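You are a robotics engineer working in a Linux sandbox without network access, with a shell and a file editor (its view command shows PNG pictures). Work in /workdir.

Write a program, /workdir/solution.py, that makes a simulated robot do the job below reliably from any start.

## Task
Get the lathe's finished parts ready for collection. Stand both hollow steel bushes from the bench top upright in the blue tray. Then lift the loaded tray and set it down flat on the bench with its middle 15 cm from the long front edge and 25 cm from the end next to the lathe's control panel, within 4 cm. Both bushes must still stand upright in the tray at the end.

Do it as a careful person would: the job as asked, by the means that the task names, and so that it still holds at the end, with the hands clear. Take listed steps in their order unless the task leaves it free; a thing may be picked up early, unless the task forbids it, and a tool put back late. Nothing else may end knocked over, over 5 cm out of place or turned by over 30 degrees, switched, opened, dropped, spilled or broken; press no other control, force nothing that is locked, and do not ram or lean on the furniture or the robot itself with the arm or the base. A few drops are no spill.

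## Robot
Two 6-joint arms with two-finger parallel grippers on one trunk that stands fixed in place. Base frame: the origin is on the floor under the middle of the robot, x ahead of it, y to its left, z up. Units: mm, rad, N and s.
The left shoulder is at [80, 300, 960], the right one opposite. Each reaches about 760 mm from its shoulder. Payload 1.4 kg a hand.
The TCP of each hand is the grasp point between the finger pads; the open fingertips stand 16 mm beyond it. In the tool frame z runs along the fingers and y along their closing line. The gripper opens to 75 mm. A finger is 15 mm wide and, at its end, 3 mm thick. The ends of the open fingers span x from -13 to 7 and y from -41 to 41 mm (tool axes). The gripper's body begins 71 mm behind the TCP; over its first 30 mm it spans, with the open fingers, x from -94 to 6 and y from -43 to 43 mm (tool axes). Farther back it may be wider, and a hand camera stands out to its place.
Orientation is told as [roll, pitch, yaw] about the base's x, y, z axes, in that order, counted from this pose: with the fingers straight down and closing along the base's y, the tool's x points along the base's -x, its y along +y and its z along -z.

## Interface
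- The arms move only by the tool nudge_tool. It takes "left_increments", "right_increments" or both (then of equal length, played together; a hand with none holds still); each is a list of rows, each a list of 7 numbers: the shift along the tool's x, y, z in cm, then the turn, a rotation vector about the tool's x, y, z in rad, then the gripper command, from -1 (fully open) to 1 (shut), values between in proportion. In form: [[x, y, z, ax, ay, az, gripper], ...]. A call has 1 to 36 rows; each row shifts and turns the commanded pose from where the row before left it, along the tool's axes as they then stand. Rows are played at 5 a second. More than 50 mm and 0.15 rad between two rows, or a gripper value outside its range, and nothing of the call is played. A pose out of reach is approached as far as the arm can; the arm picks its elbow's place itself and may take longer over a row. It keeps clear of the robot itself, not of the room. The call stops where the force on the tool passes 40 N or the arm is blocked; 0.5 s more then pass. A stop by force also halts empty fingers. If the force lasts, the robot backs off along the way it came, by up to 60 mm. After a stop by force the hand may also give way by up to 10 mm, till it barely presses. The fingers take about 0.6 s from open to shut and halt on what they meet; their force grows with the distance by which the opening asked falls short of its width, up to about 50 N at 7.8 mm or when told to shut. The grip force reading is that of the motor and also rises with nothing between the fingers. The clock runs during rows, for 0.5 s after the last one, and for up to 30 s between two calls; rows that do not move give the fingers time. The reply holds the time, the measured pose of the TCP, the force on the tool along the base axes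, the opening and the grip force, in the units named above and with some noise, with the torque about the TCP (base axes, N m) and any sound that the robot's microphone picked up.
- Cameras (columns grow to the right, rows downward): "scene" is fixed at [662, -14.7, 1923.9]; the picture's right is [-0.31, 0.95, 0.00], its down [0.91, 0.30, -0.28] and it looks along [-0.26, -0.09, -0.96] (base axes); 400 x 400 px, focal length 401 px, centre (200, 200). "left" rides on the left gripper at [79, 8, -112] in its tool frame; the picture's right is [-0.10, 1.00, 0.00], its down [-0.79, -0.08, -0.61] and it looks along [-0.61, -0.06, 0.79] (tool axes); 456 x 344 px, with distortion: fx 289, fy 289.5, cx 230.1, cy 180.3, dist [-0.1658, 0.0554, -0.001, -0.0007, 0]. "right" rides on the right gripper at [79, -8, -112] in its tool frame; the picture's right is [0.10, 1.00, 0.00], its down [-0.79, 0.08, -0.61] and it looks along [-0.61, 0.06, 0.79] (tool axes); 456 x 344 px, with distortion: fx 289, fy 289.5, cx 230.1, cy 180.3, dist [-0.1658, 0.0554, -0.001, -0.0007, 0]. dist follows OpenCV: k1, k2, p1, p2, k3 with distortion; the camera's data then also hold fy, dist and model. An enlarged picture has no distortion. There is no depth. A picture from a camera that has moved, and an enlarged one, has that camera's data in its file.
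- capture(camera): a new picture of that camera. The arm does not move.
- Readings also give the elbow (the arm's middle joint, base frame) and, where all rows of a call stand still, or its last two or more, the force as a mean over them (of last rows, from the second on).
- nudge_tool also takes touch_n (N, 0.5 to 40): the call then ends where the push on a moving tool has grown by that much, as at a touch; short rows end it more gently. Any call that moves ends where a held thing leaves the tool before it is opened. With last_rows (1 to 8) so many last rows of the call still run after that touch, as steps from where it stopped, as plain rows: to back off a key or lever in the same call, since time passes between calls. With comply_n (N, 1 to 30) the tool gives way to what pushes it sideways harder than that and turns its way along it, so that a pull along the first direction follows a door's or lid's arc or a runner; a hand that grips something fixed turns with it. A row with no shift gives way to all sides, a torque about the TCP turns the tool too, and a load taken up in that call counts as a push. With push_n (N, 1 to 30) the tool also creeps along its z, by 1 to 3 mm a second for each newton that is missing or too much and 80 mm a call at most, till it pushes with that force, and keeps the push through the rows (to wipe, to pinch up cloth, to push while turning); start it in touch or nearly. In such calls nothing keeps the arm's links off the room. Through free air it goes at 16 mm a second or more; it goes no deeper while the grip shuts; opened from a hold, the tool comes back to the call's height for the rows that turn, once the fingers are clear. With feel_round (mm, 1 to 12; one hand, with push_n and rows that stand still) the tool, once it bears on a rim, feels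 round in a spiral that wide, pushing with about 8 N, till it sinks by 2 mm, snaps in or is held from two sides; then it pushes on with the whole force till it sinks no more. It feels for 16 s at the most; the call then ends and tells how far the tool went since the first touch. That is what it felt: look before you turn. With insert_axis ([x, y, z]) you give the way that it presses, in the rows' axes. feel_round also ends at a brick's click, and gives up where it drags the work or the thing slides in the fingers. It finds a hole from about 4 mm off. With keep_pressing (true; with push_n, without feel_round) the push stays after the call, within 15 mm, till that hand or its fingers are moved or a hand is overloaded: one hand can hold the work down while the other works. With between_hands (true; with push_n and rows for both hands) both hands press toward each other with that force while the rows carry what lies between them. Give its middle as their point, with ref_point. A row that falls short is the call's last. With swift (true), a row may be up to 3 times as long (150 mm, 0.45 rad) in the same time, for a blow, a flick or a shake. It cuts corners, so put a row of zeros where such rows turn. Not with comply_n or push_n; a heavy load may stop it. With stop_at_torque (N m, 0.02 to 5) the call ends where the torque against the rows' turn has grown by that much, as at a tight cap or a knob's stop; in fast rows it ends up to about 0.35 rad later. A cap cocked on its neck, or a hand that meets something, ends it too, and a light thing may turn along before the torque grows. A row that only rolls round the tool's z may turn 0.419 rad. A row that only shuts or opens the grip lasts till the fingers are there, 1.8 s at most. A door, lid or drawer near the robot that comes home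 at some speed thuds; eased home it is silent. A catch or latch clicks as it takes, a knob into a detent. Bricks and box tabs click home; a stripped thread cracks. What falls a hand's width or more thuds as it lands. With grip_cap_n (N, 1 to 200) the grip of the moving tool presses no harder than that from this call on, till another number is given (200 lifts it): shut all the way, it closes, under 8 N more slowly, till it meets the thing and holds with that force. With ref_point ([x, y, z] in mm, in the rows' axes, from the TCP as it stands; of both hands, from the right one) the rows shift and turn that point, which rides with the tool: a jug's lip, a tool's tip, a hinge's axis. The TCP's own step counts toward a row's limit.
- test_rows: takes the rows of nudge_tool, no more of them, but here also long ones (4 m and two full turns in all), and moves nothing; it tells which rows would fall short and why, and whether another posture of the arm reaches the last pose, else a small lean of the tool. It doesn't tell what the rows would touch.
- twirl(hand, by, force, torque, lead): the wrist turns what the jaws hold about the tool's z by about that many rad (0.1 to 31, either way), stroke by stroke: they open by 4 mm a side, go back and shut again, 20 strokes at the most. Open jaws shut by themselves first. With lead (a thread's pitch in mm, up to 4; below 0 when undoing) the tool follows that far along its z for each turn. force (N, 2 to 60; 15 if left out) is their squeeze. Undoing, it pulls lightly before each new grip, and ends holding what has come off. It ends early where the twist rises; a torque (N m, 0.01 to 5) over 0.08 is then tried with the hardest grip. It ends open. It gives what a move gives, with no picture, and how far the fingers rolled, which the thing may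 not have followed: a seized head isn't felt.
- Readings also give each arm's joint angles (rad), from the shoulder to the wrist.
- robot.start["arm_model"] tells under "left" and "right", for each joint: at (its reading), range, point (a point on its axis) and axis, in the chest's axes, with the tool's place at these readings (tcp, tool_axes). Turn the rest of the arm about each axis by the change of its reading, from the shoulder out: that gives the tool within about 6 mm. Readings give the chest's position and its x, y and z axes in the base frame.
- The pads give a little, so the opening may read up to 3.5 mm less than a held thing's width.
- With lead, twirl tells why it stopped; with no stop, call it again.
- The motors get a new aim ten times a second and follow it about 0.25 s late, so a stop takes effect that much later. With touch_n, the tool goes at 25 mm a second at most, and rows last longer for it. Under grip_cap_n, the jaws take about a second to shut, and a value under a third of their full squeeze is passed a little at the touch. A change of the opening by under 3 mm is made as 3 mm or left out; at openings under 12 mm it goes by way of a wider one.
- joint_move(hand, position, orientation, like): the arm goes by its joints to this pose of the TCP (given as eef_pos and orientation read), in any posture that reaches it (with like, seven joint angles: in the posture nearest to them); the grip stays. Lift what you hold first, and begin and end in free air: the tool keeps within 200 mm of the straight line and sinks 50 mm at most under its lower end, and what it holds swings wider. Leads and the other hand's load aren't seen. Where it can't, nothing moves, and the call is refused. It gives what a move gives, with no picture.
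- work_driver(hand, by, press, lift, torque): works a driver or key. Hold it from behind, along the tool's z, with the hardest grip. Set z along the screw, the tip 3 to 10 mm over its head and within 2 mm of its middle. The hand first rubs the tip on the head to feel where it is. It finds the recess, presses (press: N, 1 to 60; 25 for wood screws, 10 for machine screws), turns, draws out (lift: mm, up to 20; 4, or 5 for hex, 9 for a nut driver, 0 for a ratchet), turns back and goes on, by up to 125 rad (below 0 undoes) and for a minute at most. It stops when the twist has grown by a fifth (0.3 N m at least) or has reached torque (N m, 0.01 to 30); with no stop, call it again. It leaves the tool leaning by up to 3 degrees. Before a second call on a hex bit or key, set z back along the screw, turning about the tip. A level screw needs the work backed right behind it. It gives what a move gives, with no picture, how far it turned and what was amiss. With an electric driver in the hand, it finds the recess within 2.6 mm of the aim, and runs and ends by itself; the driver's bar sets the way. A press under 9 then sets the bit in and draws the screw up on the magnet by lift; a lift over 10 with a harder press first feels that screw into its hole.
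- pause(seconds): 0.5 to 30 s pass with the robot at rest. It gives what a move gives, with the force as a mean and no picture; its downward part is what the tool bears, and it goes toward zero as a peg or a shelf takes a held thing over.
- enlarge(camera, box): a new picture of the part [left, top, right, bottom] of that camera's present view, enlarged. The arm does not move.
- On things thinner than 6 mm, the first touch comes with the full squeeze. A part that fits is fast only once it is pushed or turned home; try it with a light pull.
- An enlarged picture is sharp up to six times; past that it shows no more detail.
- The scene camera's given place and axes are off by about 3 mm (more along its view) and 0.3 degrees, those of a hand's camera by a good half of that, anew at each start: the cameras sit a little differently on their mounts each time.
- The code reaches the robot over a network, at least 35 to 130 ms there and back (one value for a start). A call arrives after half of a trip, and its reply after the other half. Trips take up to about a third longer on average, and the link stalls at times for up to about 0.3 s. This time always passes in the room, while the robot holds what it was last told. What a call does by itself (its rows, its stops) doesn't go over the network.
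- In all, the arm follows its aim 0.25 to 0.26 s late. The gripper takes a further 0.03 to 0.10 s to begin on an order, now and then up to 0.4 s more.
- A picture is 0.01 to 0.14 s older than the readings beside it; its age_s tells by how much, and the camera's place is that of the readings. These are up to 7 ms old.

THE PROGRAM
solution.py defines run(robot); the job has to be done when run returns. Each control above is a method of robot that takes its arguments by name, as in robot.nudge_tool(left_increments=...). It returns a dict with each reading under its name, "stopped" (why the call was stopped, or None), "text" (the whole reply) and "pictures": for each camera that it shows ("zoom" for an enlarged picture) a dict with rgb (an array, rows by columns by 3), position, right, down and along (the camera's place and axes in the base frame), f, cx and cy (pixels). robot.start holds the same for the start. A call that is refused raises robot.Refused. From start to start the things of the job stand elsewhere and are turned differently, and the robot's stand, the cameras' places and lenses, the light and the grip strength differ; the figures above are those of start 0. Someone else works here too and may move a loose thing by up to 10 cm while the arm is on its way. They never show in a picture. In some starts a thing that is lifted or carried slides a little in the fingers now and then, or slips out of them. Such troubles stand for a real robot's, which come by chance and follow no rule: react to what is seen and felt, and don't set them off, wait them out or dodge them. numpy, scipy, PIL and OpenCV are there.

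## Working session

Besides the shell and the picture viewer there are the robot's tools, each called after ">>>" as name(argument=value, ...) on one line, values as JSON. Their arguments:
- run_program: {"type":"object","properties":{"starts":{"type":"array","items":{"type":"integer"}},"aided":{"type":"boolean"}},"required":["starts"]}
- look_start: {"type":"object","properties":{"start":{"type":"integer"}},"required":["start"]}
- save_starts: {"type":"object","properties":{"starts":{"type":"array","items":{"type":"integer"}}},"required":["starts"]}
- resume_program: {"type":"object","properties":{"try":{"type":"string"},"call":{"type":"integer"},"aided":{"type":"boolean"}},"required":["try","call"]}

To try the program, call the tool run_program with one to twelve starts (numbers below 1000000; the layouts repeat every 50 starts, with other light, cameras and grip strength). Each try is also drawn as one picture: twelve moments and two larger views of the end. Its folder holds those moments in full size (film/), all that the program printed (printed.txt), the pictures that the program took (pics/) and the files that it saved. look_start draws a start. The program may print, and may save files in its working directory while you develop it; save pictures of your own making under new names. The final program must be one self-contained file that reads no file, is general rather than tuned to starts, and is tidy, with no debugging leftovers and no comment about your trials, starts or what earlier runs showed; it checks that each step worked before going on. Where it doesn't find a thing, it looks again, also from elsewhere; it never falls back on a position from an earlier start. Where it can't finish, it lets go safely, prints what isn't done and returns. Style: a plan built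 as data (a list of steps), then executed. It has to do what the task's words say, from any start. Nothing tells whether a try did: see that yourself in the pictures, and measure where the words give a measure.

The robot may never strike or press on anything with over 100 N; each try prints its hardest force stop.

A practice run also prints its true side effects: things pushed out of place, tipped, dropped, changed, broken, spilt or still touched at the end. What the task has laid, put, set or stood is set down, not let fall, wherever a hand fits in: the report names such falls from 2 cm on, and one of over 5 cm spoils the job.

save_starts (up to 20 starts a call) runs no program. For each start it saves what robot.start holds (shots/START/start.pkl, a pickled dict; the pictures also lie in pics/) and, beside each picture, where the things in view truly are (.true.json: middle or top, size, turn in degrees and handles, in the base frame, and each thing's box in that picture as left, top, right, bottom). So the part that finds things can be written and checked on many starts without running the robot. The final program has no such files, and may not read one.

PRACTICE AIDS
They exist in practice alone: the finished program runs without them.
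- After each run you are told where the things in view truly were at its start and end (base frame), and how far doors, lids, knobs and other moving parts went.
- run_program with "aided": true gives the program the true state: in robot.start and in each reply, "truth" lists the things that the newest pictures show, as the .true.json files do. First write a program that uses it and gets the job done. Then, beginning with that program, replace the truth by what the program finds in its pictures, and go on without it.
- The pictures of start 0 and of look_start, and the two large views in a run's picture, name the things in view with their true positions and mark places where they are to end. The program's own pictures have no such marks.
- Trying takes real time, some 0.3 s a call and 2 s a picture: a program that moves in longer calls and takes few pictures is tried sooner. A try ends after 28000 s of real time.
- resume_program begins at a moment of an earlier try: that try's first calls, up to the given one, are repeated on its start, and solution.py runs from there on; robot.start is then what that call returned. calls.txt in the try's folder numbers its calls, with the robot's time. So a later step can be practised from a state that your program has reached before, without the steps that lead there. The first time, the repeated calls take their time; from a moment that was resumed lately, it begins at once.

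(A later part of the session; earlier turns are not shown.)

>>> run_program(starts=[20,43], aided=true)

```text
start 20: the program ran to its end; ended at 215 s after 178 calls; force stops 1, the hardest at 40 N; side effects: bush tipped; turned bush was let fall 3 cm into its place; picture: runs/016_start20/film.png
truly, at the start (base frame, mm): turned bush middle [694.0, -309.0, 900.0], turned -109.0 degrees; finished parts tray top [448.0, -101.0, 882.0], turned -162.0 degrees; coolant-wet bush middle [744.0, 41.0, 900.0], turned 4.0 degrees; finished parts tray middle [448.0, -101.0, 894.0], turned -162.0 degrees; inspection bench top [690.0, -360.0, 880.0], turned -90.0 degrees; parts scale tare button middle [644.0, -495.0, 899.0], slid to -0.0 (shut 0.0, open 2.0); hex key set middle [737.0, -210.0, 894.0], turned -75.0 degrees; parts scale middle [730.0, -440.0, 889.0], turned -90.0 degrees
truly, at the end (base frame, mm): turned bush middle [571.0, -203.0, 898.0], turned 23.0 degrees; finished parts tray top [448.0, -101.0, 882.0], turned -162.0 degrees; coolant-wet bush middle [505.0, -42.0, 904.0], turned -41.0 degrees; finished parts tray middle [448.0, -101.0, 894.0], turned -162.0 degrees; inspection bench top [690.0, -360.0, 880.0], turned -90.0 degrees; steel blank middle [432.0, -880.0, 914.0], turned -90.0 degrees
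truly, parts that move: parts scale tare button slides from 0 (shut) to 2 (open) mm: -0 at the start, -0 to -0 on the way, -0 at the end; comparator plunger slides from 0 (shut) to 7 (open) mm: -0 at the start, -0 to -0 on the way, -0 at the end; calliper sliding jaw slides from 0 (shut) to 150 (open) mm: -0 at the start, -0 to -0 on the way, -0 at the end
Trouble: the fingers missed the bush
Trouble: stopped in row 4 (right hand): the held thing left the tool; the commanded pose is now the measured one
Trouble: stopped in row 3 (left hand): the force on the tool passed its limit at 40 N (the readings are from after the stop); the commanded pose is now the measured one
Trouble: a pose is out of reach
Trouble: a pose was out of reach
Trouble: a pose is out of reach
Trouble: a bush is not seen
Trouble: a bush is not seen
Trouble: a bush is not seen
Not done: stand the second bush in the tray; lift the loaded tray to its place

start 43: the program crashed; ended at 59 s after 52 calls; force stops 0; side effects: none; picture: runs/016_start43/film.png
truly, at the start (base frame, mm): turned bush middle [558.0, -225.0, 900.0], turned 107.0 degrees; finished parts tray top [584.0, -10.0, 882.0], turned -90.0 degrees; coolant-wet bush middle [824.0, 163.0, 900.0], turned -162.0 degrees; finished parts tray middle [584.0, -10.0, 894.0], turned -90.0 degrees; inspection bench top [840.0, -310.0, 880.0], turned -90.0 degrees; hex key set middle [754.0, -160.0, 894.0], turned -75.0 degrees; parts scale tare button middle [794.0, -445.0, 899.0], slid to -0.0 (shut 0.0, open 2.0)
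truly, at the end (base frame, mm): turned bush middle [547.0, -80.0, 904.0], turned 94.0 degrees; finished parts tray top [584.0, -10.0, 882.0], turned -90.0 degrees; coolant-wet bush middle [824.0, 163.0, 900.0], turned -162.0 degrees; finished parts tray middle [584.0, -10.0, 894.0], turned -90.0 degrees; inspection bench top [840.0, -310.0, 880.0], turned -90.0 degrees; marker pen middle [754.0, -30.0, 889.0], turned -20.0 degrees; inspection tray middle [1060.0, 70.0, 894.0], turned -90.0 degrees; hex key set middle [754.0, -160.0, 894.0], turned -75.0 degrees; length comparator middle [1020.0, -170.0, 985.0], turned -90.0 degrees
truly, parts that move: parts scale tare button slides from 0 (shut) to 2 (open) mm: -0 at the start, -0 to -0 on the way, -0 at the end; comparator plunger slides from 0 (shut) to 7 (open) mm: -0 at the start, -0 to -0 on the way, -0 at the end
Traceback (most recent call last):
  File "solution.py", line 1072, in run
    left[0].act()
    ~~~~~~~~~~~^^
  File "solution.py", line 927, in load_bush
    return self.pull_nearer(plan.bush)
           ~~~~~~~~~~~~~~~~^^^^^^^^^^^
  File "solution.py", line 948, in pull_nearer
    note("PULL r %.0f cost %.1f beyond %.0f lean %.0f" % (bearing(arm.hand, bush.foot)[1], cost, (offset + 16 * R2[:, 2]) @ out, np.degrees(np.arccos(-R2[2, 2]))), stroke, np.degrees(turn_between(R, R2)), arm.joints(bush.foot + offset, R2))  #DBG
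                                                                                                                ~~^^^^^^
TypeError: 'NoneType' object is not subscriptable
```

```bash
cd /workdir && ls && wc -l src/*.py && cat src/a_core.py src/d_arm.py
```

```text
__pycache__
build.sh
cal.py
dev.py
exp
kinfit.py
mont.py
o.sh
pics
runs
shots
solution.py
src
start0
t1.py
t2.py
t3.py
t4.py
t5.py
tab.py
v.png
  124 src/a_core.py
  103 src/b_bush.py
  161 src/c_scene.py
  207 src/d_arm.py
  195 src/e_plan.py
  288 src/f_job.py
 1078 total
from collections import namedtuple
from copy import copy
from functools import lru_cache
from itertools import product

import cv2
import numpy as np
from scipy import ndimage
from scipy.optimize import least_squares
from scipy.spatial.transform import Rotation

UP = np.array([0.0, 0.0, 1.0])
TOOL_DOWN = np.diag([-1.0, 1.0, -1.0])
SIDE = {"left": 1, "right": -1}

# Arm: shoulder offset, upper arm, forearm (across, along), wrist link, TCP in the wrist's frame.
SHOULDER, UPPER, FORE_X, FORE_Z, WRIST = 20.0, 264.0, 60.0, 245.0, 74.1
TCP_OFFSET = np.array([44.05, 0.0, 166.1])
FORE, FORE_BEND = np.hypot(FORE_X, FORE_Z), np.arctan2(FORE_X, FORE_Z)
JOINT_MIN = np.array([-2.5, -1.5, 0.24, -1.5, 0.08, -2.02])
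JOINT_MAX = np.array([2.5, 2.02, 2.72, 1.5, 3.06, 2.02])


def turn(vector):
    """Rotation matrix of a rotation vector."""
    return cv2.Rodrigues(np.asarray(vector, float))[0]


def turn_between(a, b):
    """Rotation vector, in a's own axes, that takes the frame a to b."""
    return Rotation.from_matrix(a.T @ b).as_rotvec()


def heading(angle):
    return np.array([np.cos(angle), np.sin(angle), 0.0])


def wrap(angle, period=2 * np.pi):
    return (angle + period / 2) % period - period / 2


def tool_frame(yaw, lean, roll=0.0):
    """Tool axes with the fingers leaning from straight down toward the heading yaw."""
    return turn(UP * yaw) @ turn([0, -lean, 0]) @ TOOL_DOWN @ turn(UP * roll)


def arm_root(hand):
    return np.array([60.0, 300.0 * SIDE[hand], 960.0])


def bearing(hand, point):
    """Heading and level distance of a point from the arm's root."""
    d = np.asarray(point)[:2] - arm_root(hand)[:2]
    return np.arctan2(d[1], d[0]), np.hypot(*d)


def forward(hand, q):
    """TCP position and tool axes at the joint angles q."""
    s = SIDE[hand]
    R = turn(-s * q[0] * UP)
    p = arm_root(hand) + R @ [SHOULDER, 0, 0]
    for angle, link in zip(q[1:4], ([0, 0, UPPER], [-FORE_X, 0, FORE_Z], [0, 0, WRIST])):
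        R = R @ turn([0, angle, 0])
        p = p + R @ link
    R = R @ turn([-s * (q[4] - np.pi / 2), 0, 0]) @ turn(-s * q[5] * UP)
    return p + R @ TCP_OFFSET, R


def inverse(hand, p, R):
    """Joint angles, elbow up, for a pose of the TCP; None where there are none."""
    s = SIDE[hand]
    wrist = p - R @ TCP_OFFSET - arm_root(hand)
    azimuth = np.arctan2(wrist[1], wrist[0])
    local = turn(-azimuth * UP) @ R
    pitch = np.arctan2(local[0, 2], local[2, 2]) % (2 * np.pi)
    local = turn([0, -pitch, 0]) @ local
    swing = np.arctan2(-local[1, 2], local[2, 2])
    roll = np.arctan2(-local[0, 1], local[0, 0])
    r = np.hypot(*wrist[:2]) - SHOULDER - WRIST * np.sin(pitch)
    z = wrist[2] - WRIST * np.cos(pitch)
    cosine = (r * r + z * z - UPPER ** 2 - FORE ** 2) / (2 * UPPER * FORE)
    if abs(cosine) > 1:
        return None
    bend = np.arccos(cosine)
    lift = np.arctan2(r, z) - np.arctan2(FORE * np.sin(bend), UPPER + FORE * np.cos(bend))
    elbow = bend + FORE_BEND
    q = np.array([-s * azimuth, lift, elbow, pitch - lift - elbow, np.pi / 2 - s * swing, -s * roll])
    return q if (q >= JOINT_MIN).all() and (q <= JOINT_MAX).all() else None


def project(view, points):
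    """Pixel positions (array indices) of points of the base frame in a picture."""
    d = np.asarray(points, float) - view["position"]
    depth = np.maximum(d @ view["along"], 1.0)
    x, y = d @ view["right"] / depth, d @ view["down"] / depth
    if view.get("dist") is not None:
        k1, k2, p1, p2, k3 = view["dist"]
        r = np.minimum(x * x + y * y, 2.0)
        g = 1 + r * (k1 + r * (k2 + r * k3))
        x, y = x * g + 2 * p1 * x * y + p2 * (r + 2 * x * x), y * g + p1 * (r + 2 * y * y) + 2 * p2 * x * y
    return np.stack([view["cx"] + view["f"] * x, view["cy"] + view.get("fy", view["f"]) * y], -1) - 0.5


def sight_lines(view, pixels):
    """Directions in the base frame along which a picture sees these pixels."""
    fy = view.get("fy", view["f"])
    xy = (np.asarray(pixels, float) + 0.5 - [view["cx"], view["cy"]]) / [view["f"], fy]
    if view.get("dist") is not None:
        flat = cv2.undistortPoints(xy.reshape(-1, 1, 2), np.eye(3), np.asarray(view["dist"], float))
        xy = flat.reshape(xy.shape)
    return xy[..., :1] * view["right"] + xy[..., 1:] * view["down"] + view["along"]


def onto_plane(view, pixels, z):
    lines = sight_lines(view, pixels)
    return view["position"] + lines * (z - view["position"][2]) / lines[..., 2:]


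def sample(image, pixels):
    """Bilinear values of an image at an array of pixel positions; NaN outside it."""
    grid = np.asarray(pixels, np.float32).reshape(-1, pixels.shape[-2], 2)
    values = cv2.remap(image.astype(np.float32), grid, None, cv2.INTER_LINEAR,
                       borderMode=cv2.BORDER_CONSTANT, borderValue=(np.nan,) * 3)
    return values.reshape(pixels.shape[:-1] + image.shape[2:])


# ---------------------------------------------------------------- moving and looking with an arm

FULL_OPENING, FINGER_TIP = 75.0, 16.0


class Trouble(Exception):
    """A step cannot go on as it was begun."""


def finger_points(opening, side):
    """Points on the edges of one finger, in the tool frame."""
    points = []
    for z in np.linspace(FINGER_TIP, -64, 11):
        back, thick = np.interp(z, [-58, FINGER_TIP], [-72, -6]), np.interp(z, [-58, 0, FINGER_TIP], [25, 7, 3])
        points += [[x, side * (opening / 2 + y), z] for x in (7, back) for y in (0, thick)]
    return np.array(points)


def hide_gripper(view, p, R, opening):
    """Mark the pixels of a hand's picture that its own gripper covers."""
    hidden = np.zeros(view["rgb"].shape[:2], np.uint8)
    body = grid((8, -94), (-66, 0, 66), (-66, -76))
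    for part in (finger_points(opening, 1), finger_points(opening, -1), body):
        cv2.fillConvexPoly(hidden, cv2.convexHull(project(view, p + part @ R.T).astype(np.int32)), 1)
    view["hidden"] = ndimage.distance_transform_edt(1 - hidden) < view["f"] / 70


def zoom_box(view, point, radius):
    """Box of a camera's view that holds a ball of this radius round the point."""
    size = np.array(view["rgb"].shape[1::-1])
    half = size / size[1] * view["f"] * radius / np.linalg.norm(view["position"] - point)
    half = np.clip(half, size / 12, size / 2).astype(int)
    middle = np.clip(project(view, point), half, size - half).astype(int)
    return [*(middle - half).tolist(), *(middle + half).tolist()]


def carried(view, old, new):
    """A picture whose camera has been moved along with a frame from the pose old to new."""
    R = new[1] @ old[1].T
    return {**view, "position": new[0] + R @ (view["position"] - old[0]),
            **{axis: R @ view[axis] for axis in ("right", "down", "along")}}


class Arm:
    """One arm. Its poses are those of the true hand: the readings as corrected by what its camera has seen."""

    def __init__(self, robot, hand):
        self.robot, self.hand, self.reading = robot, hand, robot.start
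        self.command = self.aim = self.read()
        self.camera = carried(robot.start["pictures"][hand], self.command, (np.zeros(3), np.eye(3)))
        self.shift, self.twist, self.trim = np.zeros(3), np.zeros(3), np.zeros((2, 3))
        self.opening, self.parked, self.in_step = FULL_OPENING, False, False

    @property
    def width(self):
        return self.reading[self.hand + "_grip_width"]

    def read(self):
        angles = self.reading[self.hand + "_orientation"]
        return np.array(self.reading[self.hand + "_eef_pos"]), Rotation.from_euler("xyz", angles).as_matrix() @ TOOL_DOWN

    def corrected(self, p, R, sign):
        plane = turn(UP * bearing(self.hand, p)[0])
        return p + sign * plane @ self.shift, turn(sign * plane @ self.twist) @ R

    def pose(self):
        return self.corrected(*self.read(), 1)

    def joints(self, p, R):
        return inverse(self.hand, *self.corrected(p, R, -1))

    def learn(self, seen, known, twist):
        """Correct the readings by a thing that was seen at one place, and twisted, and is known at another.

        Returns where the thing is after that, as the correction has its limits.
        """
        p = self.pose()[0]
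        plane, back = turn(UP * bearing(self.hand, p)[0]), turn(-twist)
        wanted = self.shift + plane.T @ (known + back @ (p - seen) - p)
        self.shift = np.clip(wanted, -20, 20)
        self.twist = plane.T @ Rotation.from_matrix(back @ turn(plane @ self.twist)).as_rotvec()
        note("  learn", self.hand, self.shift, np.degrees(self.twist))  #DBG
        return known + plane @ (self.shift - wanted)

    def look(self, point=None, radius=None):
        """A picture of the hand's camera, whole or enlarged round a point."""
        if point is None:
            view = self.robot.capture(camera=self.hand)["pictures"][self.hand]
        else:
            box = zoom_box(carried(self.camera, (np.zeros(3), np.eye(3)), self.pose()), point, radius)
            view = self.robot.enlarge(camera=self.hand, box=box)["pictures"]["zoom"]
        view = carried(view, self.read(), self.pose())
        hide_gripper(view, *self.pose(), self.width)
        return view

    def play(self, poses):
        """Command the poses, one a row."""
        self.parked = False
        for first in range(0, len(poses), 36):
            rows = []
            for p, R in poses[first:first + 36]:
                step = self.command[1].T @ (p - self.command[0]) / 10
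                rows.append([*step.tolist(), *turn_between(self.command[1], R).tolist(), 1 - 2 * self.opening / FULL_OPENING])
                self.command = p, R
            self.reading = self.robot.nudge_tool(**{self.hand + "_increments": rows})
            if self.reading["stopped"] or "out of reach" in self.reading["text"]:
                note("  STOP", self.reading["stopped"], odd(self.reading))  #DBG
                self.command, self.aim, self.trim, self.in_step = self.read(), self.pose(), np.zeros((2, 3)), False
                raise Trouble(self.reading["stopped"] or "a pose was out of reach")

    def grip(self, opening):
        self.opening = float(opening)
        self.play([self.command])
        note("  grip", opening, self.width, self.reading[self.hand + "_gripper_force"])  #DBG

    def trimmed(self, p, R):
        """The command for a pose, with as much of the trim for friction and load as stays in reach."""
        p, R = self.corrected(p, R, -1)
        for share in np.arange(0, 1.01, 0.1):
            trim = self.trim * [[1 - share, 1 - share, 1], [1, 1, 1]]
            for part in (1, 0.5, 0) if share > 0.95 else (1,):
                if inverse(self.hand, p + part * trim[0], turn(part * trim[1]) @ R) is not None:
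                    self.trim = part * trim
                    return p + self.trim[0], turn(self.trim[1]) @ R
        raise Trouble("a pose is out of reach")

    def line(self, p, R=None, step=25.0):
        """Move straight to a pose, by at most step a row."""
        if R is not None:
            self.trim = self.trim @ turn(UP * Rotation.from_matrix(R @ self.aim[1].T).as_rotvec()[2]).T
        self.aim = p, self.aim[1] if R is None else R
        (p0, R0), (p1, R1) = self.command, self.trimmed(*self.aim)
        twist = turn_between(R0, R1)
        count = int(max(np.linalg.norm(p1 - p0) / step, np.linalg.norm(twist) / min(step / 200, 0.14))) + 1
        self.play([(p0 + (p1 - p0) * s, R0 @ turn(twist * s)) for s in np.arange(1, count + 1) / count])
        note("  line", self.hand, p, "miss", self.miss()[0], np.degrees(self.miss()[1]), "trim", self.trim[0], np.degrees(self.trim[1]), "q3 %.2f" % self.reading[self.hand + "_joint angles"][3])  #DBG

    def miss(self):
        """The shift and the turn that the hand lacks of its aim."""
        p, R = self.pose()
        return np.array([self.aim[0] - p, Rotation.from_matrix(self.aim[1] @ R.T).as_rotvec()])

    def settle(self, tolerance=2.5, along=(1, 1, 1), turning=False):
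        """Trim the command till the soft joints have really brought the hand to its aim."""
        for _ in range(3):
            miss = self.miss() * [along, [turning] * 3]
            if np.linalg.norm(miss * [[1], [100]]) < tolerance:
                break
            self.trim = np.clip(self.trim + miss, [[-40], [-0.25]], [[40], [0.25]])
            self.line(*self.aim, step=10)

    def travel(self, p, R, step):
        """Carry a load to a pose in short legs, keeping to its height."""
        p0, R0 = self.aim
        twist = turn_between(R0, R)
        count = int(np.linalg.norm(p - p0) / 70) + 1
        for s in np.arange(1, count + 1) / count:
            self.line(p0 + (p - p0) * s, R0 @ turn(twist * s), step)
            self.settle(5, UP)

    def sweep(self, p, R):
        """Move through free air to a pose, every joint evenly."""
        self.aim, self.trim = (p, R), np.zeros((2, 3))
        start, end = inverse(self.hand, *self.command), self.joints(p, R)
        if end is None:
            raise Trouble("a pose is out of reach")
        if start is None:
            start = np.delete(self.reading[self.hand + "_joint angles"], 2)
        for count in range(1, 100):
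            poses = [self.command] + [forward(self.hand, q) for q in np.linspace(start, end, count + 1)[1:]]
            if all(np.linalg.norm(a[0] - b[0]) < 45 and np.linalg.norm(turn_between(a[1], b[1])) < 0.14
                   for a, b in zip(poses, poses[1:])):
                break
        self.play(poses[1:])
        note("  sweep", self.hand, p, "miss", self.pose()[0] - p, "q", end)  #DBG

    def look_along(self, point, yaw):
        """Bring the hand low over a point of the bench, with its camera looking along the heading yaw."""
        poses = [(np.append(point[:2], 965), tool_frame(yaw, lean)) for lean in np.radians(np.arange(10, 51, 5))]
        self.sweep(*min(poses, key=lambda pose: strain(self.joints(*pose)) - 9 * -pose[1][2, 2]))

    def rise(self, z):
        """Move up till the fingers are at least at height z, drawing in and leaning as far as the joints need."""
        p, R = self.aim
        if p[2] < z:
            out = heading(bearing(self.hand, p)[0])
            for k in range(12):
                end = np.append(p[:2], z) - out * 3 * k, turn(np.cross(out, UP) * 0.03 * k) @ R
                if self.joints(*end) is not None:
                    break
            self.trim = np.zeros((2, 3))
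            self.line(*end)

    def park(self):
        """Go up and aside, out of the scene camera's view of the bench."""
        if not self.parked:
            self.rise(985)
            angle = np.radians(65) * SIDE[self.hand]
            self.sweep(arm_root(self.hand) + 270 * heading(angle) + 60 * UP, tool_frame(angle, 0.3))
            if not self.in_step:
                p, R = self.command
                angles = Rotation.from_matrix(R @ TOOL_DOWN).as_euler("xyz")
                self.reading = self.robot.joint_move(hand=self.hand, position=p.tolist(), orientation=angles.tolist(),
                                                     like=list(self.reading[self.hand + "_joint angles"]))
            self.parked = self.in_step = True
```

```bash
cd /workdir && cat src/e_plan.py src/f_job.py
```

```text
# ---------------------------------------------------------------- what is on the bench, and how to get at it

GRIP_HEIGHT, BUSH_OPENING, WALL_OPENING = 28.0, 54.0, 38.0
BUSH_LIFT, TRAY_LIFT = 44.0, 44.0
CLUTTER_HEIGHT, EASY_REACH, PRESS = 28.0, 630.0, 14.0

Carry = namedtuple("Carry", "cost arm point axes inward end_axes spots")
Loading = namedtuple("Loading", "cost arm bush lean axes")
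Pull = namedtuple("Pull", "cost arm offset axes stroke")


class Bush:
    def __init__(self, foot, axis=UP):
        self.foot, self.axis = foot, axis

    @property
    def upright(self):
        return self.axis[2] > 0.9

    @property
    def middle(self):
        return self.foot + self.axis * BUSH_HEIGHT / 2


@lru_cache
def hand_shape(hand, opening):
    """Balls, as middles in the tool frame and radii, that stand for the fingers, the gripper's body and its camera."""
    points = np.vstack([finger_points(opening, 1), finger_points(opening, -1), grid((6, -44, -94), (-43, 0, 43), (-71, -101))])
    camera = [[85, 8 * SIDE[hand], -120], [65, 4 * SIDE[hand], -122], [40, 0, -125]]
    return np.vstack([points, camera]), np.append(np.zeros(len(points)), [13, 11, 11])


def strain(q):
    """Cost of a posture: high near full stretch and near the joints' limits."""
    if q is None:
        return np.inf
    beyond = np.maximum([(1.0 - q[2]) / 0.2, (abs(q[3]) - 1.3) / 0.1, (abs(q[5]) - 1.7) / 0.15, (q[2] - 2.4) / 0.15], 0)
    return (beyond ** 2).sum() + 0.5 * (q[4] - np.pi / 2) ** 2 + 0.2 * q[5] ** 2


class Bench:
    """The bench and the things on it, as last seen."""

    def __init__(self):
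        self.tray, self.tray_axes, self.bushes = None, None, []
        self.front, self.back, self.goal = None, None, None
        self.clutter = np.full(MAP_SHAPE, 99.0)

    def in_tray_frame(self, points):
        return (points - self.tray) @ self.tray_axes

    def over_tray(self, point):
        return bool((np.abs(self.in_tray_frame(point)[:2]) < TRAY_HALF).all())

    def ground(self, point):
        """The point on the bench or on the tray's floor under a point."""
        return np.append(point[:2], BENCH_Z + TRAY_FLOOR * self.over_tray(point))

    def loaded(self):
        return [bush for bush in self.bushes if bush.upright and self.over_tray(bush.foot)]

    def map_clutter(self, view, likeness):
        """Map the distance to all that lies on the bench besides the tray and the bushes."""
        points = map_points(BENCH_Z)
        taken = (np.nan_to_num(likeness, nan=1) < 0.3) & ((points - self.front) @ self.back > 20)
        for share in (0, 0.5, 1):
            level = points + (view["position"] - points) * share * BUSH_HEIGHT / (view["position"][2] - BENCH_Z)
            taken &= (np.abs(self.in_tray_frame(level)[..., :2]) > TRAY_HALF + 7).any(-1)
            for bush in self.bushes:
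                taken &= np.linalg.norm((level - bush.middle)[..., :2], axis=-1) > (28 if bush.upright else 36)
        self.clutter = ndimage.distance_transform_edt(~ndimage.binary_opening(taken)) * MAP_STEP

    def gaps(self, points, target=None):
        """Distances of points from the tray's walls, from the clutter and from each bush but the target."""
        heights = points[:, 2] - BENCH_Z
        beyond = np.abs(self.in_tray_frame(points)[:, :2]) - TRAY_HALF
        wall = np.maximum(np.linalg.norm(np.maximum(beyond, 0), axis=1), -beyond.max(1) - TRAY_WALL)
        level = [(wall, TRAY_HEIGHT), (np.nan_to_num(map_values(self.clutter, points), nan=99), CLUTTER_HEIGHT)]
        for bush in self.bushes:
            if bush is not target:
                radius = BUSH_RADIUS + 1 if bush.upright else 26
                level.append((np.linalg.norm((points - bush.middle)[:, :2], axis=1) - radius, BUSH_HEIGHT + TRAY_FLOOR))
        return np.array([np.hypot(np.maximum(gap, 0), np.maximum(heights - top, 0)) for gap, top in level])

    def crowding(self, arm, p, R, opening, target=None):
        """Cost of a pose of a hand by how near it comes to the bench and the things on it."""
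        shape, radii = hand_shape(arm.hand, opening)
        points = p + shape @ R.T
        gaps = np.append((self.gaps(points, target) - radii).min(1), (points[:, 2] - BENCH_Z - radii)[shape[:, 2] < -30].min())
        return ((np.maximum(24 - gaps, 0) / 7) ** 3).sum()

    def best_hold(self, arm, foot, lean, target):
        """Cost and tool axes of the best heading at which to take or leave an upright bush."""
        best, p = (np.inf, None), foot + GRIP_HEIGHT * UP
        for yaw in bearing(arm.hand, p)[0] + np.radians(np.arange(-60, 61, 10)):
            R = tool_frame(yaw, lean)
            cost = max(strain(arm.joints(p + lift * UP, R)) for lift in (0, BUSH_LIFT + 15))
            if cost < best[0]:
                cost += max(self.crowding(arm, p - back * R[:, 2], R, BUSH_OPENING, target) for back in (0, 20))
                best = min(best, (cost, R), key=lambda option: option[0])
        return best

    def best_spot(self, arm, bush, lean, spots):
        """Cost, foot and tool axes of the best of these spots in the tray for a bush that is held at this lean."""
        options = []
        for spot in spots:
            foot = self.tray + self.tray_axes @ spot
            cost, R = self.best_hold(arm, foot, lean, bush)
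            options.append((cost + 3 * self.in_the_way(bush, foot) + np.linalg.norm(foot - bush.foot) / 100, foot, R))
        return min(options, key=lambda option: option[0])

    def in_the_way(self, bush, end):
        """Whether another bush stands near the straight way from this one to a point."""
        way = np.linspace(bush.foot, end, 30)
        return any(np.linalg.norm((way - other.middle)[:, :2], axis=1).min() < 58 for other in self.bushes if other is not bush)

    def plan_loading(self, arms, bush, spots):
        """The best arm, lean and heading for taking a bush into the tray."""
        options = []
        for arm in arms:
            for lean in np.radians(np.arange(20, 58, 2.5)):
                cost, R = self.best_hold(arm, bush.foot, lean, bush)
                if np.isfinite(cost):
                    cost += self.best_spot(arm, bush, lean, spots)[0] + ((lean - 0.6) / 0.3) ** 2
                options.append(Loading(cost, arm, bush, lean, R))
        return min(options, key=lambda option: option.cost)

    def plan_pull(self, arm, bush):
        """The best way to lay the shut fingers, turned flat, over a far bush's top and draw it nearer.

        They have to bear on its far rim; on the near rim alone they would tip it over.
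        """
        azimuth = bearing(arm.hand, bush.foot)[0]
        options = []
        for beyond, side, yaw, lean in product((24, 20, 16, 13, 10), (1, -1), (0, 0.12, 0.24), np.radians(np.arange(52, 85, 2))):
            R = tool_frame(azimuth - side * yaw, lean, side * np.pi / 2)
            offset = heading(azimuth) * beyond + UP * (BUSH_HEIGHT + 3) - FINGER_TIP * R[:, 2]
            cost = max(strain(arm.joints(bush.foot + offset + z * UP, R)) for z in (-PRESS, 18))
            if np.isfinite(cost):
                cost += ((24 - beyond) / 3) ** 2 + ((lean - 1) / 0.15) ** 2 + self.crowding(arm, bush.foot + offset, R, 0, bush) / 3
                options.append(Pull(cost, arm, offset, R, None))
        best = Pull(np.inf, arm, None, None, None)
        for option in sorted(options, key=lambda option: option.cost)[:12]:
            for angle, length in product(np.radians(np.arange(-40, 41, 10)), (30, 50, 70, 90, 110)):
                stroke = -heading(azimuth + angle) * length
                way = np.linspace(bush.foot, bush.foot + stroke, 8)[1:]
                gaps = self.gaps(way, bush).min(0) - FLANGE_RADIUS
                cost = option.cost + (np.maximum(20 - gaps.min(), 0) / 5) ** 3 + np.maximum(45 - gaps[-1], 0) / 5 + 3 * angle ** 2
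                cost += abs(bearing(arm.hand, way[-1])[1] - EASY_REACH + 10) / 6
                if cost < best.cost:
                    cost += max(self.crowding(arm, foot + option.offset, option.axes, 0, bush) for foot in way[::2]) / 3
                    best = min(best, option._replace(cost=cost, stroke=stroke), key=lambda option: option.cost)
        return best

    def plan_carry(self, arms):
        """The best pinch on a wall for carrying the tray, in the tray's frame, with the spots for missing bushes.

        The bushes go close to that wall, one on each side of the fingers, where their weight twists the grip least.
        """
        options, placed = [], [self.in_tray_frame(bush.foot) for bush in self.loaded()]
        for k in range(4):
            inward, along = -heading(k * np.pi / 2), heading((k + 1) * np.pi / 2)
            half, depth, apart = TRAY_HALF[k % 2], (62, 48)[k % 2], (37, 70)[k % 2]
            spots = [inward * (depth - half) + along * side * apart + TRAY_FLOOR * UP for side in (1, -1)]
            for foot in placed:
                spots.pop(int(np.argmin(np.linalg.norm(np.array(spots) - foot, axis=1))))
            weight = np.sum(placed + spots, 0) / 3
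            loaded = copy(self)
            loaded.bushes = [Bush(self.tray + self.tray_axes @ foot) for foot in placed + spots]
            for offset, sense, lean, arm in product((0, -20, 20), (1, -1), np.radians(np.arange(5, 51, 5)), arms):
                point = inward * (TRAY_WALL / 2 - half) + along * (weight @ along + offset)
                point[2] = TRAY_FLOOR + 2 + FINGER_TIP * np.cos(lean) + 7 * np.sin(lean)
                axes = tool_frame((k + sense) * np.pi / 2, lean)
                cost = (weight - point) @ inward / 6 + abs(offset) / 3 + ((lean - 0.45) / 0.3) ** 2
                cost += self.tray_strain(arm, self.tray, self.tray_axes, point, axes)
                if np.isfinite(cost):
                    cost += loaded.crowding(arm, self.tray + self.tray_axes @ point, self.tray_axes @ axes, WALL_OPENING)
                    options.append(Carry(cost, arm, point, axes, inward, None, spots))
        best = None
        for option in sorted(options, key=lambda option: option.cost):
            for angle in np.radians(np.arange(-90, 91, 5)) if best is None or option.cost < best.cost else ():
                end = turn(angle * UP) @ self.tray_axes
                cost = option.cost + self.tray_strain(option.arm, self.goal, end, option.point, option.axes)
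                cost += abs(angle) + np.abs(self.back @ end)[:2] @ TRAY_HALF / 25
                if np.isfinite(cost) and (best is None or cost < best.cost):
                    best = option._replace(cost=cost, end_axes=end)
        if best is None:
            raise Trouble("no hand can carry the tray to its place")
        return best

    @staticmethod
    def tray_strain(arm, middle, tray_axes, point, axes):
        return max(strain(arm.joints(middle + tray_axes @ point + lift * UP, tray_axes @ axes)) for lift in (0, TRAY_LIFT + 35))


# ---------------------------------------------------------------- the job

FROM_FRONT, FROM_END, PLACED_WITHIN = 150.0, 250.0, 22.0
BUSH_MATCH = 0.42
GRIP_GIVE, WRIST_GIVE = 0.07, 0.085  # rad by which the loaded tray tips in the pinch and bends the wrist


class Job:
    def __init__(self, robot):
        self.robot, self.bench, self.carried = robot, Bench(), False
        self.arms = [Arm(robot, hand) for hand in SIDE]
        self.scene = robot.start["pictures"]["scene"]

    # -- looking

    def scene_view(self, point=None, radius=None):
        if point is None:
            return self.robot.capture(camera="scene")["pictures"]["scene"]
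        return self.robot.enlarge(camera="scene", box=zoom_box(self.scene, point, radius))["pictures"]["zoom"]

    def find_tray(self, view):
        """Look for the tray all over a wide picture; whether it was found."""
        middle, yaw, match = spot_tray(view)
        middle, axes, share = fit_tray(view, middle, turn(yaw * UP), (20, 0.01, 0.1, 1e-4))
        note("  tray", middle, "%.1f match %.2f share %.2f" % (np.degrees(yaw), match, share), TR("tray"))  #DBG
        if match < 0.45 or share < 0.35:
            return False
        if self.bench.tray is not None and axes[:, 0] @ self.bench.tray_axes[:, 0] < 0:
            axes = axes @ turn(np.pi * UP)
        self.bench.tray, self.bench.tray_axes = np.append(middle[:2], BENCH_Z), turn(np.arctan2(axes[1, 0], axes[0, 0]) * UP)
        return True

    def survey(self):
        """With the arms out of the way, find the tray, both bushes and what else lies about."""
        bench = self.bench
        for arm in self.arms:
            arm.park()
        view = self.scene_view()
        if not self.find_tray(view):
            raise Trouble("the tray is not seen")
        bench.bushes = []
        for foot, _ in spot_bushes(view, 6):
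            foot = bench.ground(foot)
            foot, _, match = fit_bush(self.scene_view(foot + 20 * UP, 70), foot, 9)
            note("  bush", foot, "%.2f" % match, TR("bush", foot))  #DBG
            if match > BUSH_MATCH:
                bench.bushes.append(Bush(foot))
            if len(bench.bushes) == 2:
                break
        self.likeness = bench_likeness(view, bench.tray + 200 * heading(0))
        if bench.front is None:
            self.find_front()
        bench.map_clutter(view, self.likeness)

    def find_front(self):
        """Find the bench's long front edge, which runs between the robot and the tray."""
        tray = self.bench.tray
        best = (0.0, None, 0.0)
        for angle in np.radians(np.arange(120, 241, 1.0)):
            def allowed(points):
                return ((points - tray) @ heading(angle) > 10) & ((points - tray) @ heading(angle) < 420) & (points[..., 0] > 180)
            best = max(best, bench_edge(self.likeness, [angle], allowed), key=lambda edge: edge[2])
        angle, point, length = best
        note("  front", np.degrees(angle), point, length)  #DBG
        if length < 150:
            raise Trouble("the bench's front edge is not seen")
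        angle, point, _ = bench_edge(self.likeness, angle + np.radians(np.arange(-1, 1.1, 0.2)),
                                     lambda points: np.abs((points - point) @ heading(angle)) < 25)
        self.bench.front, self.bench.back = point, -heading(angle)

    def find_goal(self):
        """Find the bench's end by the lathe's control panel, on the robot's left, and measure off the tray's place."""
        bench, arm = self.bench, self.arms[0]
        left = np.cross(UP, bench.back)
        outward = np.arctan2(left[1], left[0])

        def allowed(points):
            return ((points - bench.tray) @ left > 100) & (np.abs((points - bench.front) @ bench.back - 250) < 250)

        _, point, length = bench_edge(self.likeness, [outward], allowed)
        note("  end", point, length)  #DBG
        if length < 100:
            point = bench.front + 100 * bench.back
            point += left * ((arm_root("left") - point) @ left + 150)
            for _ in range(4):
                arm.look_along(point, outward - np.pi / 2)
                view = arm.look()
                likeness = bench_likeness(view, point - 120 * left)
                angle, seen, length = bench_edge(likeness, outward + np.radians(np.arange(-8, 8.1, 0.5)), allowed)
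                offset = (seen - view["position"]) @ heading(angle)
                note("  end by hand", np.degrees(angle - outward), seen, length, offset)  #DBG
                point = point + left * ((view["position"] - point) @ left + (offset if length > 50 else 100))
                if length > 50 and abs(offset) < 35:
                    break
            else:
                raise Trouble("the bench's end is not seen")
        corner = bench.front + left * ((point - bench.front) @ left)
        bench.goal = np.append((corner + FROM_FRONT * bench.back - FROM_END * left)[:2], BENCH_Z)
        note("  goal", bench.goal)  #DBG

    def sight_bush(self, arm, bush, span):
        """Correct the arm by its camera's view of a standing bush."""
        foot, twist, match = fit_bush(arm.look(bush.middle, span + 38), bush.foot, span, span, 0.08)
        note("  sight bush", foot - bush.foot, np.degrees(twist), "%.2f" % match, TR("bush", foot))  #DBG
        if match < 0.33:
            raise Trouble("the bush is no longer where it was")
        bush.foot = arm.learn(foot, bush.foot, twist)

    def sight_tray(self, arm):
        """Correct the arm by its camera's view of the tray; whether the tray was where it had been seen."""
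        bench = self.bench
        middle, axes, share = fit_tray(arm.look(), bench.tray, bench.tray_axes, (7, 6, 0.05, 0.04), arm.pose()[0])
        twist = Rotation.from_matrix(axes @ bench.tray_axes.T).as_rotvec()
        near = bench.ground(arm.pose()[0])
        seen = middle + axes @ bench.in_tray_frame(near)
        note("  sight tray", seen - near, np.degrees(twist), "%.2f" % share, TR("tray"))  #DBG
        if share < 0.15 or np.linalg.norm(seen - near) > 25 or np.linalg.norm(twist) > 0.17:
            return False
        arm.learn(seen, near, twist)
        return True

    # -- bushes

    def load_bush(self):
        """Bring one more bush into the tray."""
        bench = self.bench
        self.carried = False
        loose = [bush for bush in bench.bushes if bush not in bench.loaded()]
        if not loose:
            raise Trouble("a bush is not seen")
        carry = bench.plan_carry(self.arms)
        plan = min((bench.plan_loading(self.arms, bush, carry.spots) for bush in loose), key=lambda plan: plan.cost)
        note("PLAN", plan.arm.hand, plan.bush.foot, "cost %.1f lean %.0f" % (plan.cost, np.degrees(plan.lean)), "| carry %.1f" % carry.cost, carry.arm.hand, carry.point)  #DBG
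        if plan.cost > 14 and min(bearing(hand, plan.bush.foot)[1] for hand in SIDE) > EASY_REACH + 15:
            return self.pull_nearer(plan.bush)
        if not np.isfinite(plan.cost):
            raise Trouble("a bush is out of reach")
        self.take(plan.arm, plan.bush, plan.axes)
        self.put_in_tray(plan.arm, plan.bush, plan.lean, carry.spots)

    def pull_nearer(self, bush):
        """Slide a bush that stands too far off for a grip toward the robot, with the fingers pressing on its top."""
        for arm in self.arms:
            arm.shift, arm.twist = np.zeros(3), np.zeros(3)
        cost, arm, offset, R, stroke = min((self.bench.plan_pull(arm, bush) for arm in self.arms), key=lambda plan: plan.cost)
        if not np.isfinite(cost):
            raise Trouble("a bush is out of reach")
        arm.opening = 0.0
        out = heading(bearing(arm.hand, bush.foot)[0])
        arm.sweep(bush.foot + offset - 60 * out + 45 * UP, R)
        self.sight_bush(arm, bush, 24)
        arm.line(bush.foot + offset - 45 * out + 26 * UP, step=10)
        arm.settle()
        self.sight_bush(arm, bush, 10)
        cost, _, offset, R2, stroke = self.bench.plan_pull(arm, bush)
        note("PULL r %.0f cost %.1f beyond %.0f lean %.0f" % (bearing(arm.hand, bush.foot)[1], cost, (offset + 16 * R2[:, 2]) @ out, np.degrees(np.arccos(-R2[2, 2]))), stroke, np.degrees(turn_between(R, R2)), arm.joints(bush.foot + offset, R2))  #DBG
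        arm.line(bush.foot + offset + 18 * UP, R2, step=8)
        arm.settle(3)
        SHOT(self, bush, arm)  #DBG
        arm.line(bush.foot + offset - PRESS * UP, step=5)
        SHOT(self, bush, arm)  #DBG
        for _ in range(3):
            arm.line(arm.aim[0] + stroke / 3, step=5)
            SHOT(self, bush, arm)  #DBG
        arm.line(arm.aim[0] + 70 * UP, step=10)

    def take(self, arm, bush, R):
        """Close in on a standing bush by sight and grip it."""
        arm.opening = BUSH_OPENING
        arm.sweep(bush.foot + (GRIP_HEIGHT + 20) * UP - 75 * R[:, 2], R)
        for span, back in ((24, 34), (10, 0)):
            self.sight_bush(arm, bush, span)
            arm.line(bush.foot + GRIP_HEIGHT * UP - back * R[:, 2], R, step=15)
            arm.settle()
        arm.grip(0)
        if abs(arm.width - 2 * BUSH_RADIUS) > 5:
            raise Trouble("the fingers missed the bush")

    def put_in_tray(self, arm, bush, lean, spots):
        bench = self.bench
        arm.trim[0] += 12 * UP
        for _ in range(3):
            _, foot, R = bench.best_spot(arm, bush, lean, spots)
            if R is None:
                raise Trouble("the tray is out of reach")
            height = BENCH_Z + GRIP_HEIGHT + BUSH_LIFT + 16 * bench.in_the_way(bush, foot)
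            arm.line(np.append(arm.aim[0][:2], height), step=10)
            arm.settle(4, UP)
            PEEK(self, "bush", arm)  #DBG
            arm.travel(np.append(foot[:2], height), R, 18)
            before = bench.tray
            self.find_tray(self.scene_view())
            if np.linalg.norm(bench.tray - before) < 8 and self.sight_tray(arm):
                break
        arm.line(*arm.aim)
        arm.settle()
        PEEK(self, "bush", arm)  #DBG
        arm.line(foot + (GRIP_HEIGHT + 8) * UP, step=8)
        arm.settle(3)
        arm.trim[0] -= 6 * UP
        arm.line(foot + (GRIP_HEIGHT - 2) * UP, step=4)
        PEEK(self, "bush", arm)  #DBG
        note("  wanted", foot)  #DBG
        arm.grip(BUSH_OPENING)
        arm.line(arm.aim[0] - 30 * R[:, 2] + 35 * UP, step=12)

    # -- the tray

    def carry_tray(self):
        """Pinch a wall of the tray, lift it, carry it to its place and set it down."""
        bench = self.bench
        plan = bench.plan_carry(self.arms)
        arm = plan.arm
        p, R = bench.tray + bench.tray_axes @ plan.point, bench.tray_axes @ plan.axes
        note("CARRY", arm.hand, "%.1f" % plan.cost, plan.point, "lean %.0f" % np.degrees(np.arccos(-R[2, 2])), np.degrees(turn_between(bench.tray_axes, plan.end_axes)))  #DBG
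        arm.opening = WALL_OPENING
        arm.sweep(p + 70 * UP, R)
        for height in (36, 0):
            if not self.sight_tray(arm):
                raise Trouble("the tray is no longer where it was")
            arm.line(p + height * UP, R, step=10)
            arm.settle()
        arm.grip(0)
        if not 0.6 < arm.width < 8:
            raise Trouble("the fingers missed the tray's wall")
        PEEK(self, "tray", arm)  #DBG
        pushed, raising = -arm.miss()[0] * [1, 1, 0] @ bench.tray_axes, np.cross(plan.inward, UP)
        level = turn(raising * GRIP_GIVE) @ plan.axes
        bend = bench.tray_axes @ raising * WRIST_GIVE
        arm.trim += [np.cross(bend, R @ TCP_OFFSET) + 20 * UP, bend]
        arm.line(p + 8 * UP, bench.tray_axes @ level, step=5)
        PEEK(self, "tray", arm)  #DBG
        arm.line(p + TRAY_LIFT * UP, step=6)
        arm.settle(5, turning=True)
        PEEK(self, "tray", arm)  #DBG
        p, R = bench.goal + plan.end_axes @ plan.point, plan.end_axes @ plan.axes
        arm.travel(p + TRAY_LIFT * UP, plan.end_axes @ level, 12)
        arm.settle(5, turning=True)
        PEEK(self, "tray", arm)  #DBG
        arm.line(p + 10 * UP, step=5)
        arm.settle(5)
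        PEEK(self, "tray", arm)  #DBG
        arm.trim[:] = 0
        arm.line(p - plan.end_axes @ pushed - 6 * UP, R, step=4)
        PEEK(self, "tray", arm)  #DBG
        arm.grip(WALL_OPENING)
        self.carried = True
        arm.line(p + 70 * UP, step=12)

    def delivered(self):
        return self.carried and np.linalg.norm(self.bench.tray - self.bench.goal) < PLACED_WITHIN

    def let_go(self):
        for arm in self.arms:
            if not arm.parked:
                arm.grip(BUSH_OPENING)


Step = namedtuple("Step", "name act done")


def run(robot):
    robot = Recorder(robot)  #DBG
    job = Job(robot)
    bench = job.bench
    plan = [
        Step("find the tray's place on the bench", job.find_goal, lambda: bench.goal is not None),
        Step("stand the first bush in the tray", job.load_bush, lambda: len(bench.loaded()) >= 1),
        Step("stand the second bush in the tray", job.load_bush, lambda: len(bench.loaded()) == 2),
        Step("lift the loaded tray to its place", job.carry_tray, job.delivered),
    ]
    left = plan
    for _ in range(12):
        try:
            job.survey()
            left = [step for step in plan if not step.done()]
            if not left:
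                break
            note("STEP", left[0].name)  #DBG
            left[0].act()
        except Trouble as trouble:
            print("Trouble:", trouble)
            note("TROUBLE", trouble)  #DBG
            job.let_go()
    robot.save()  #DBG
    print("Not done: " + "; ".join(step.name for step in left) if left else "Done.")
```

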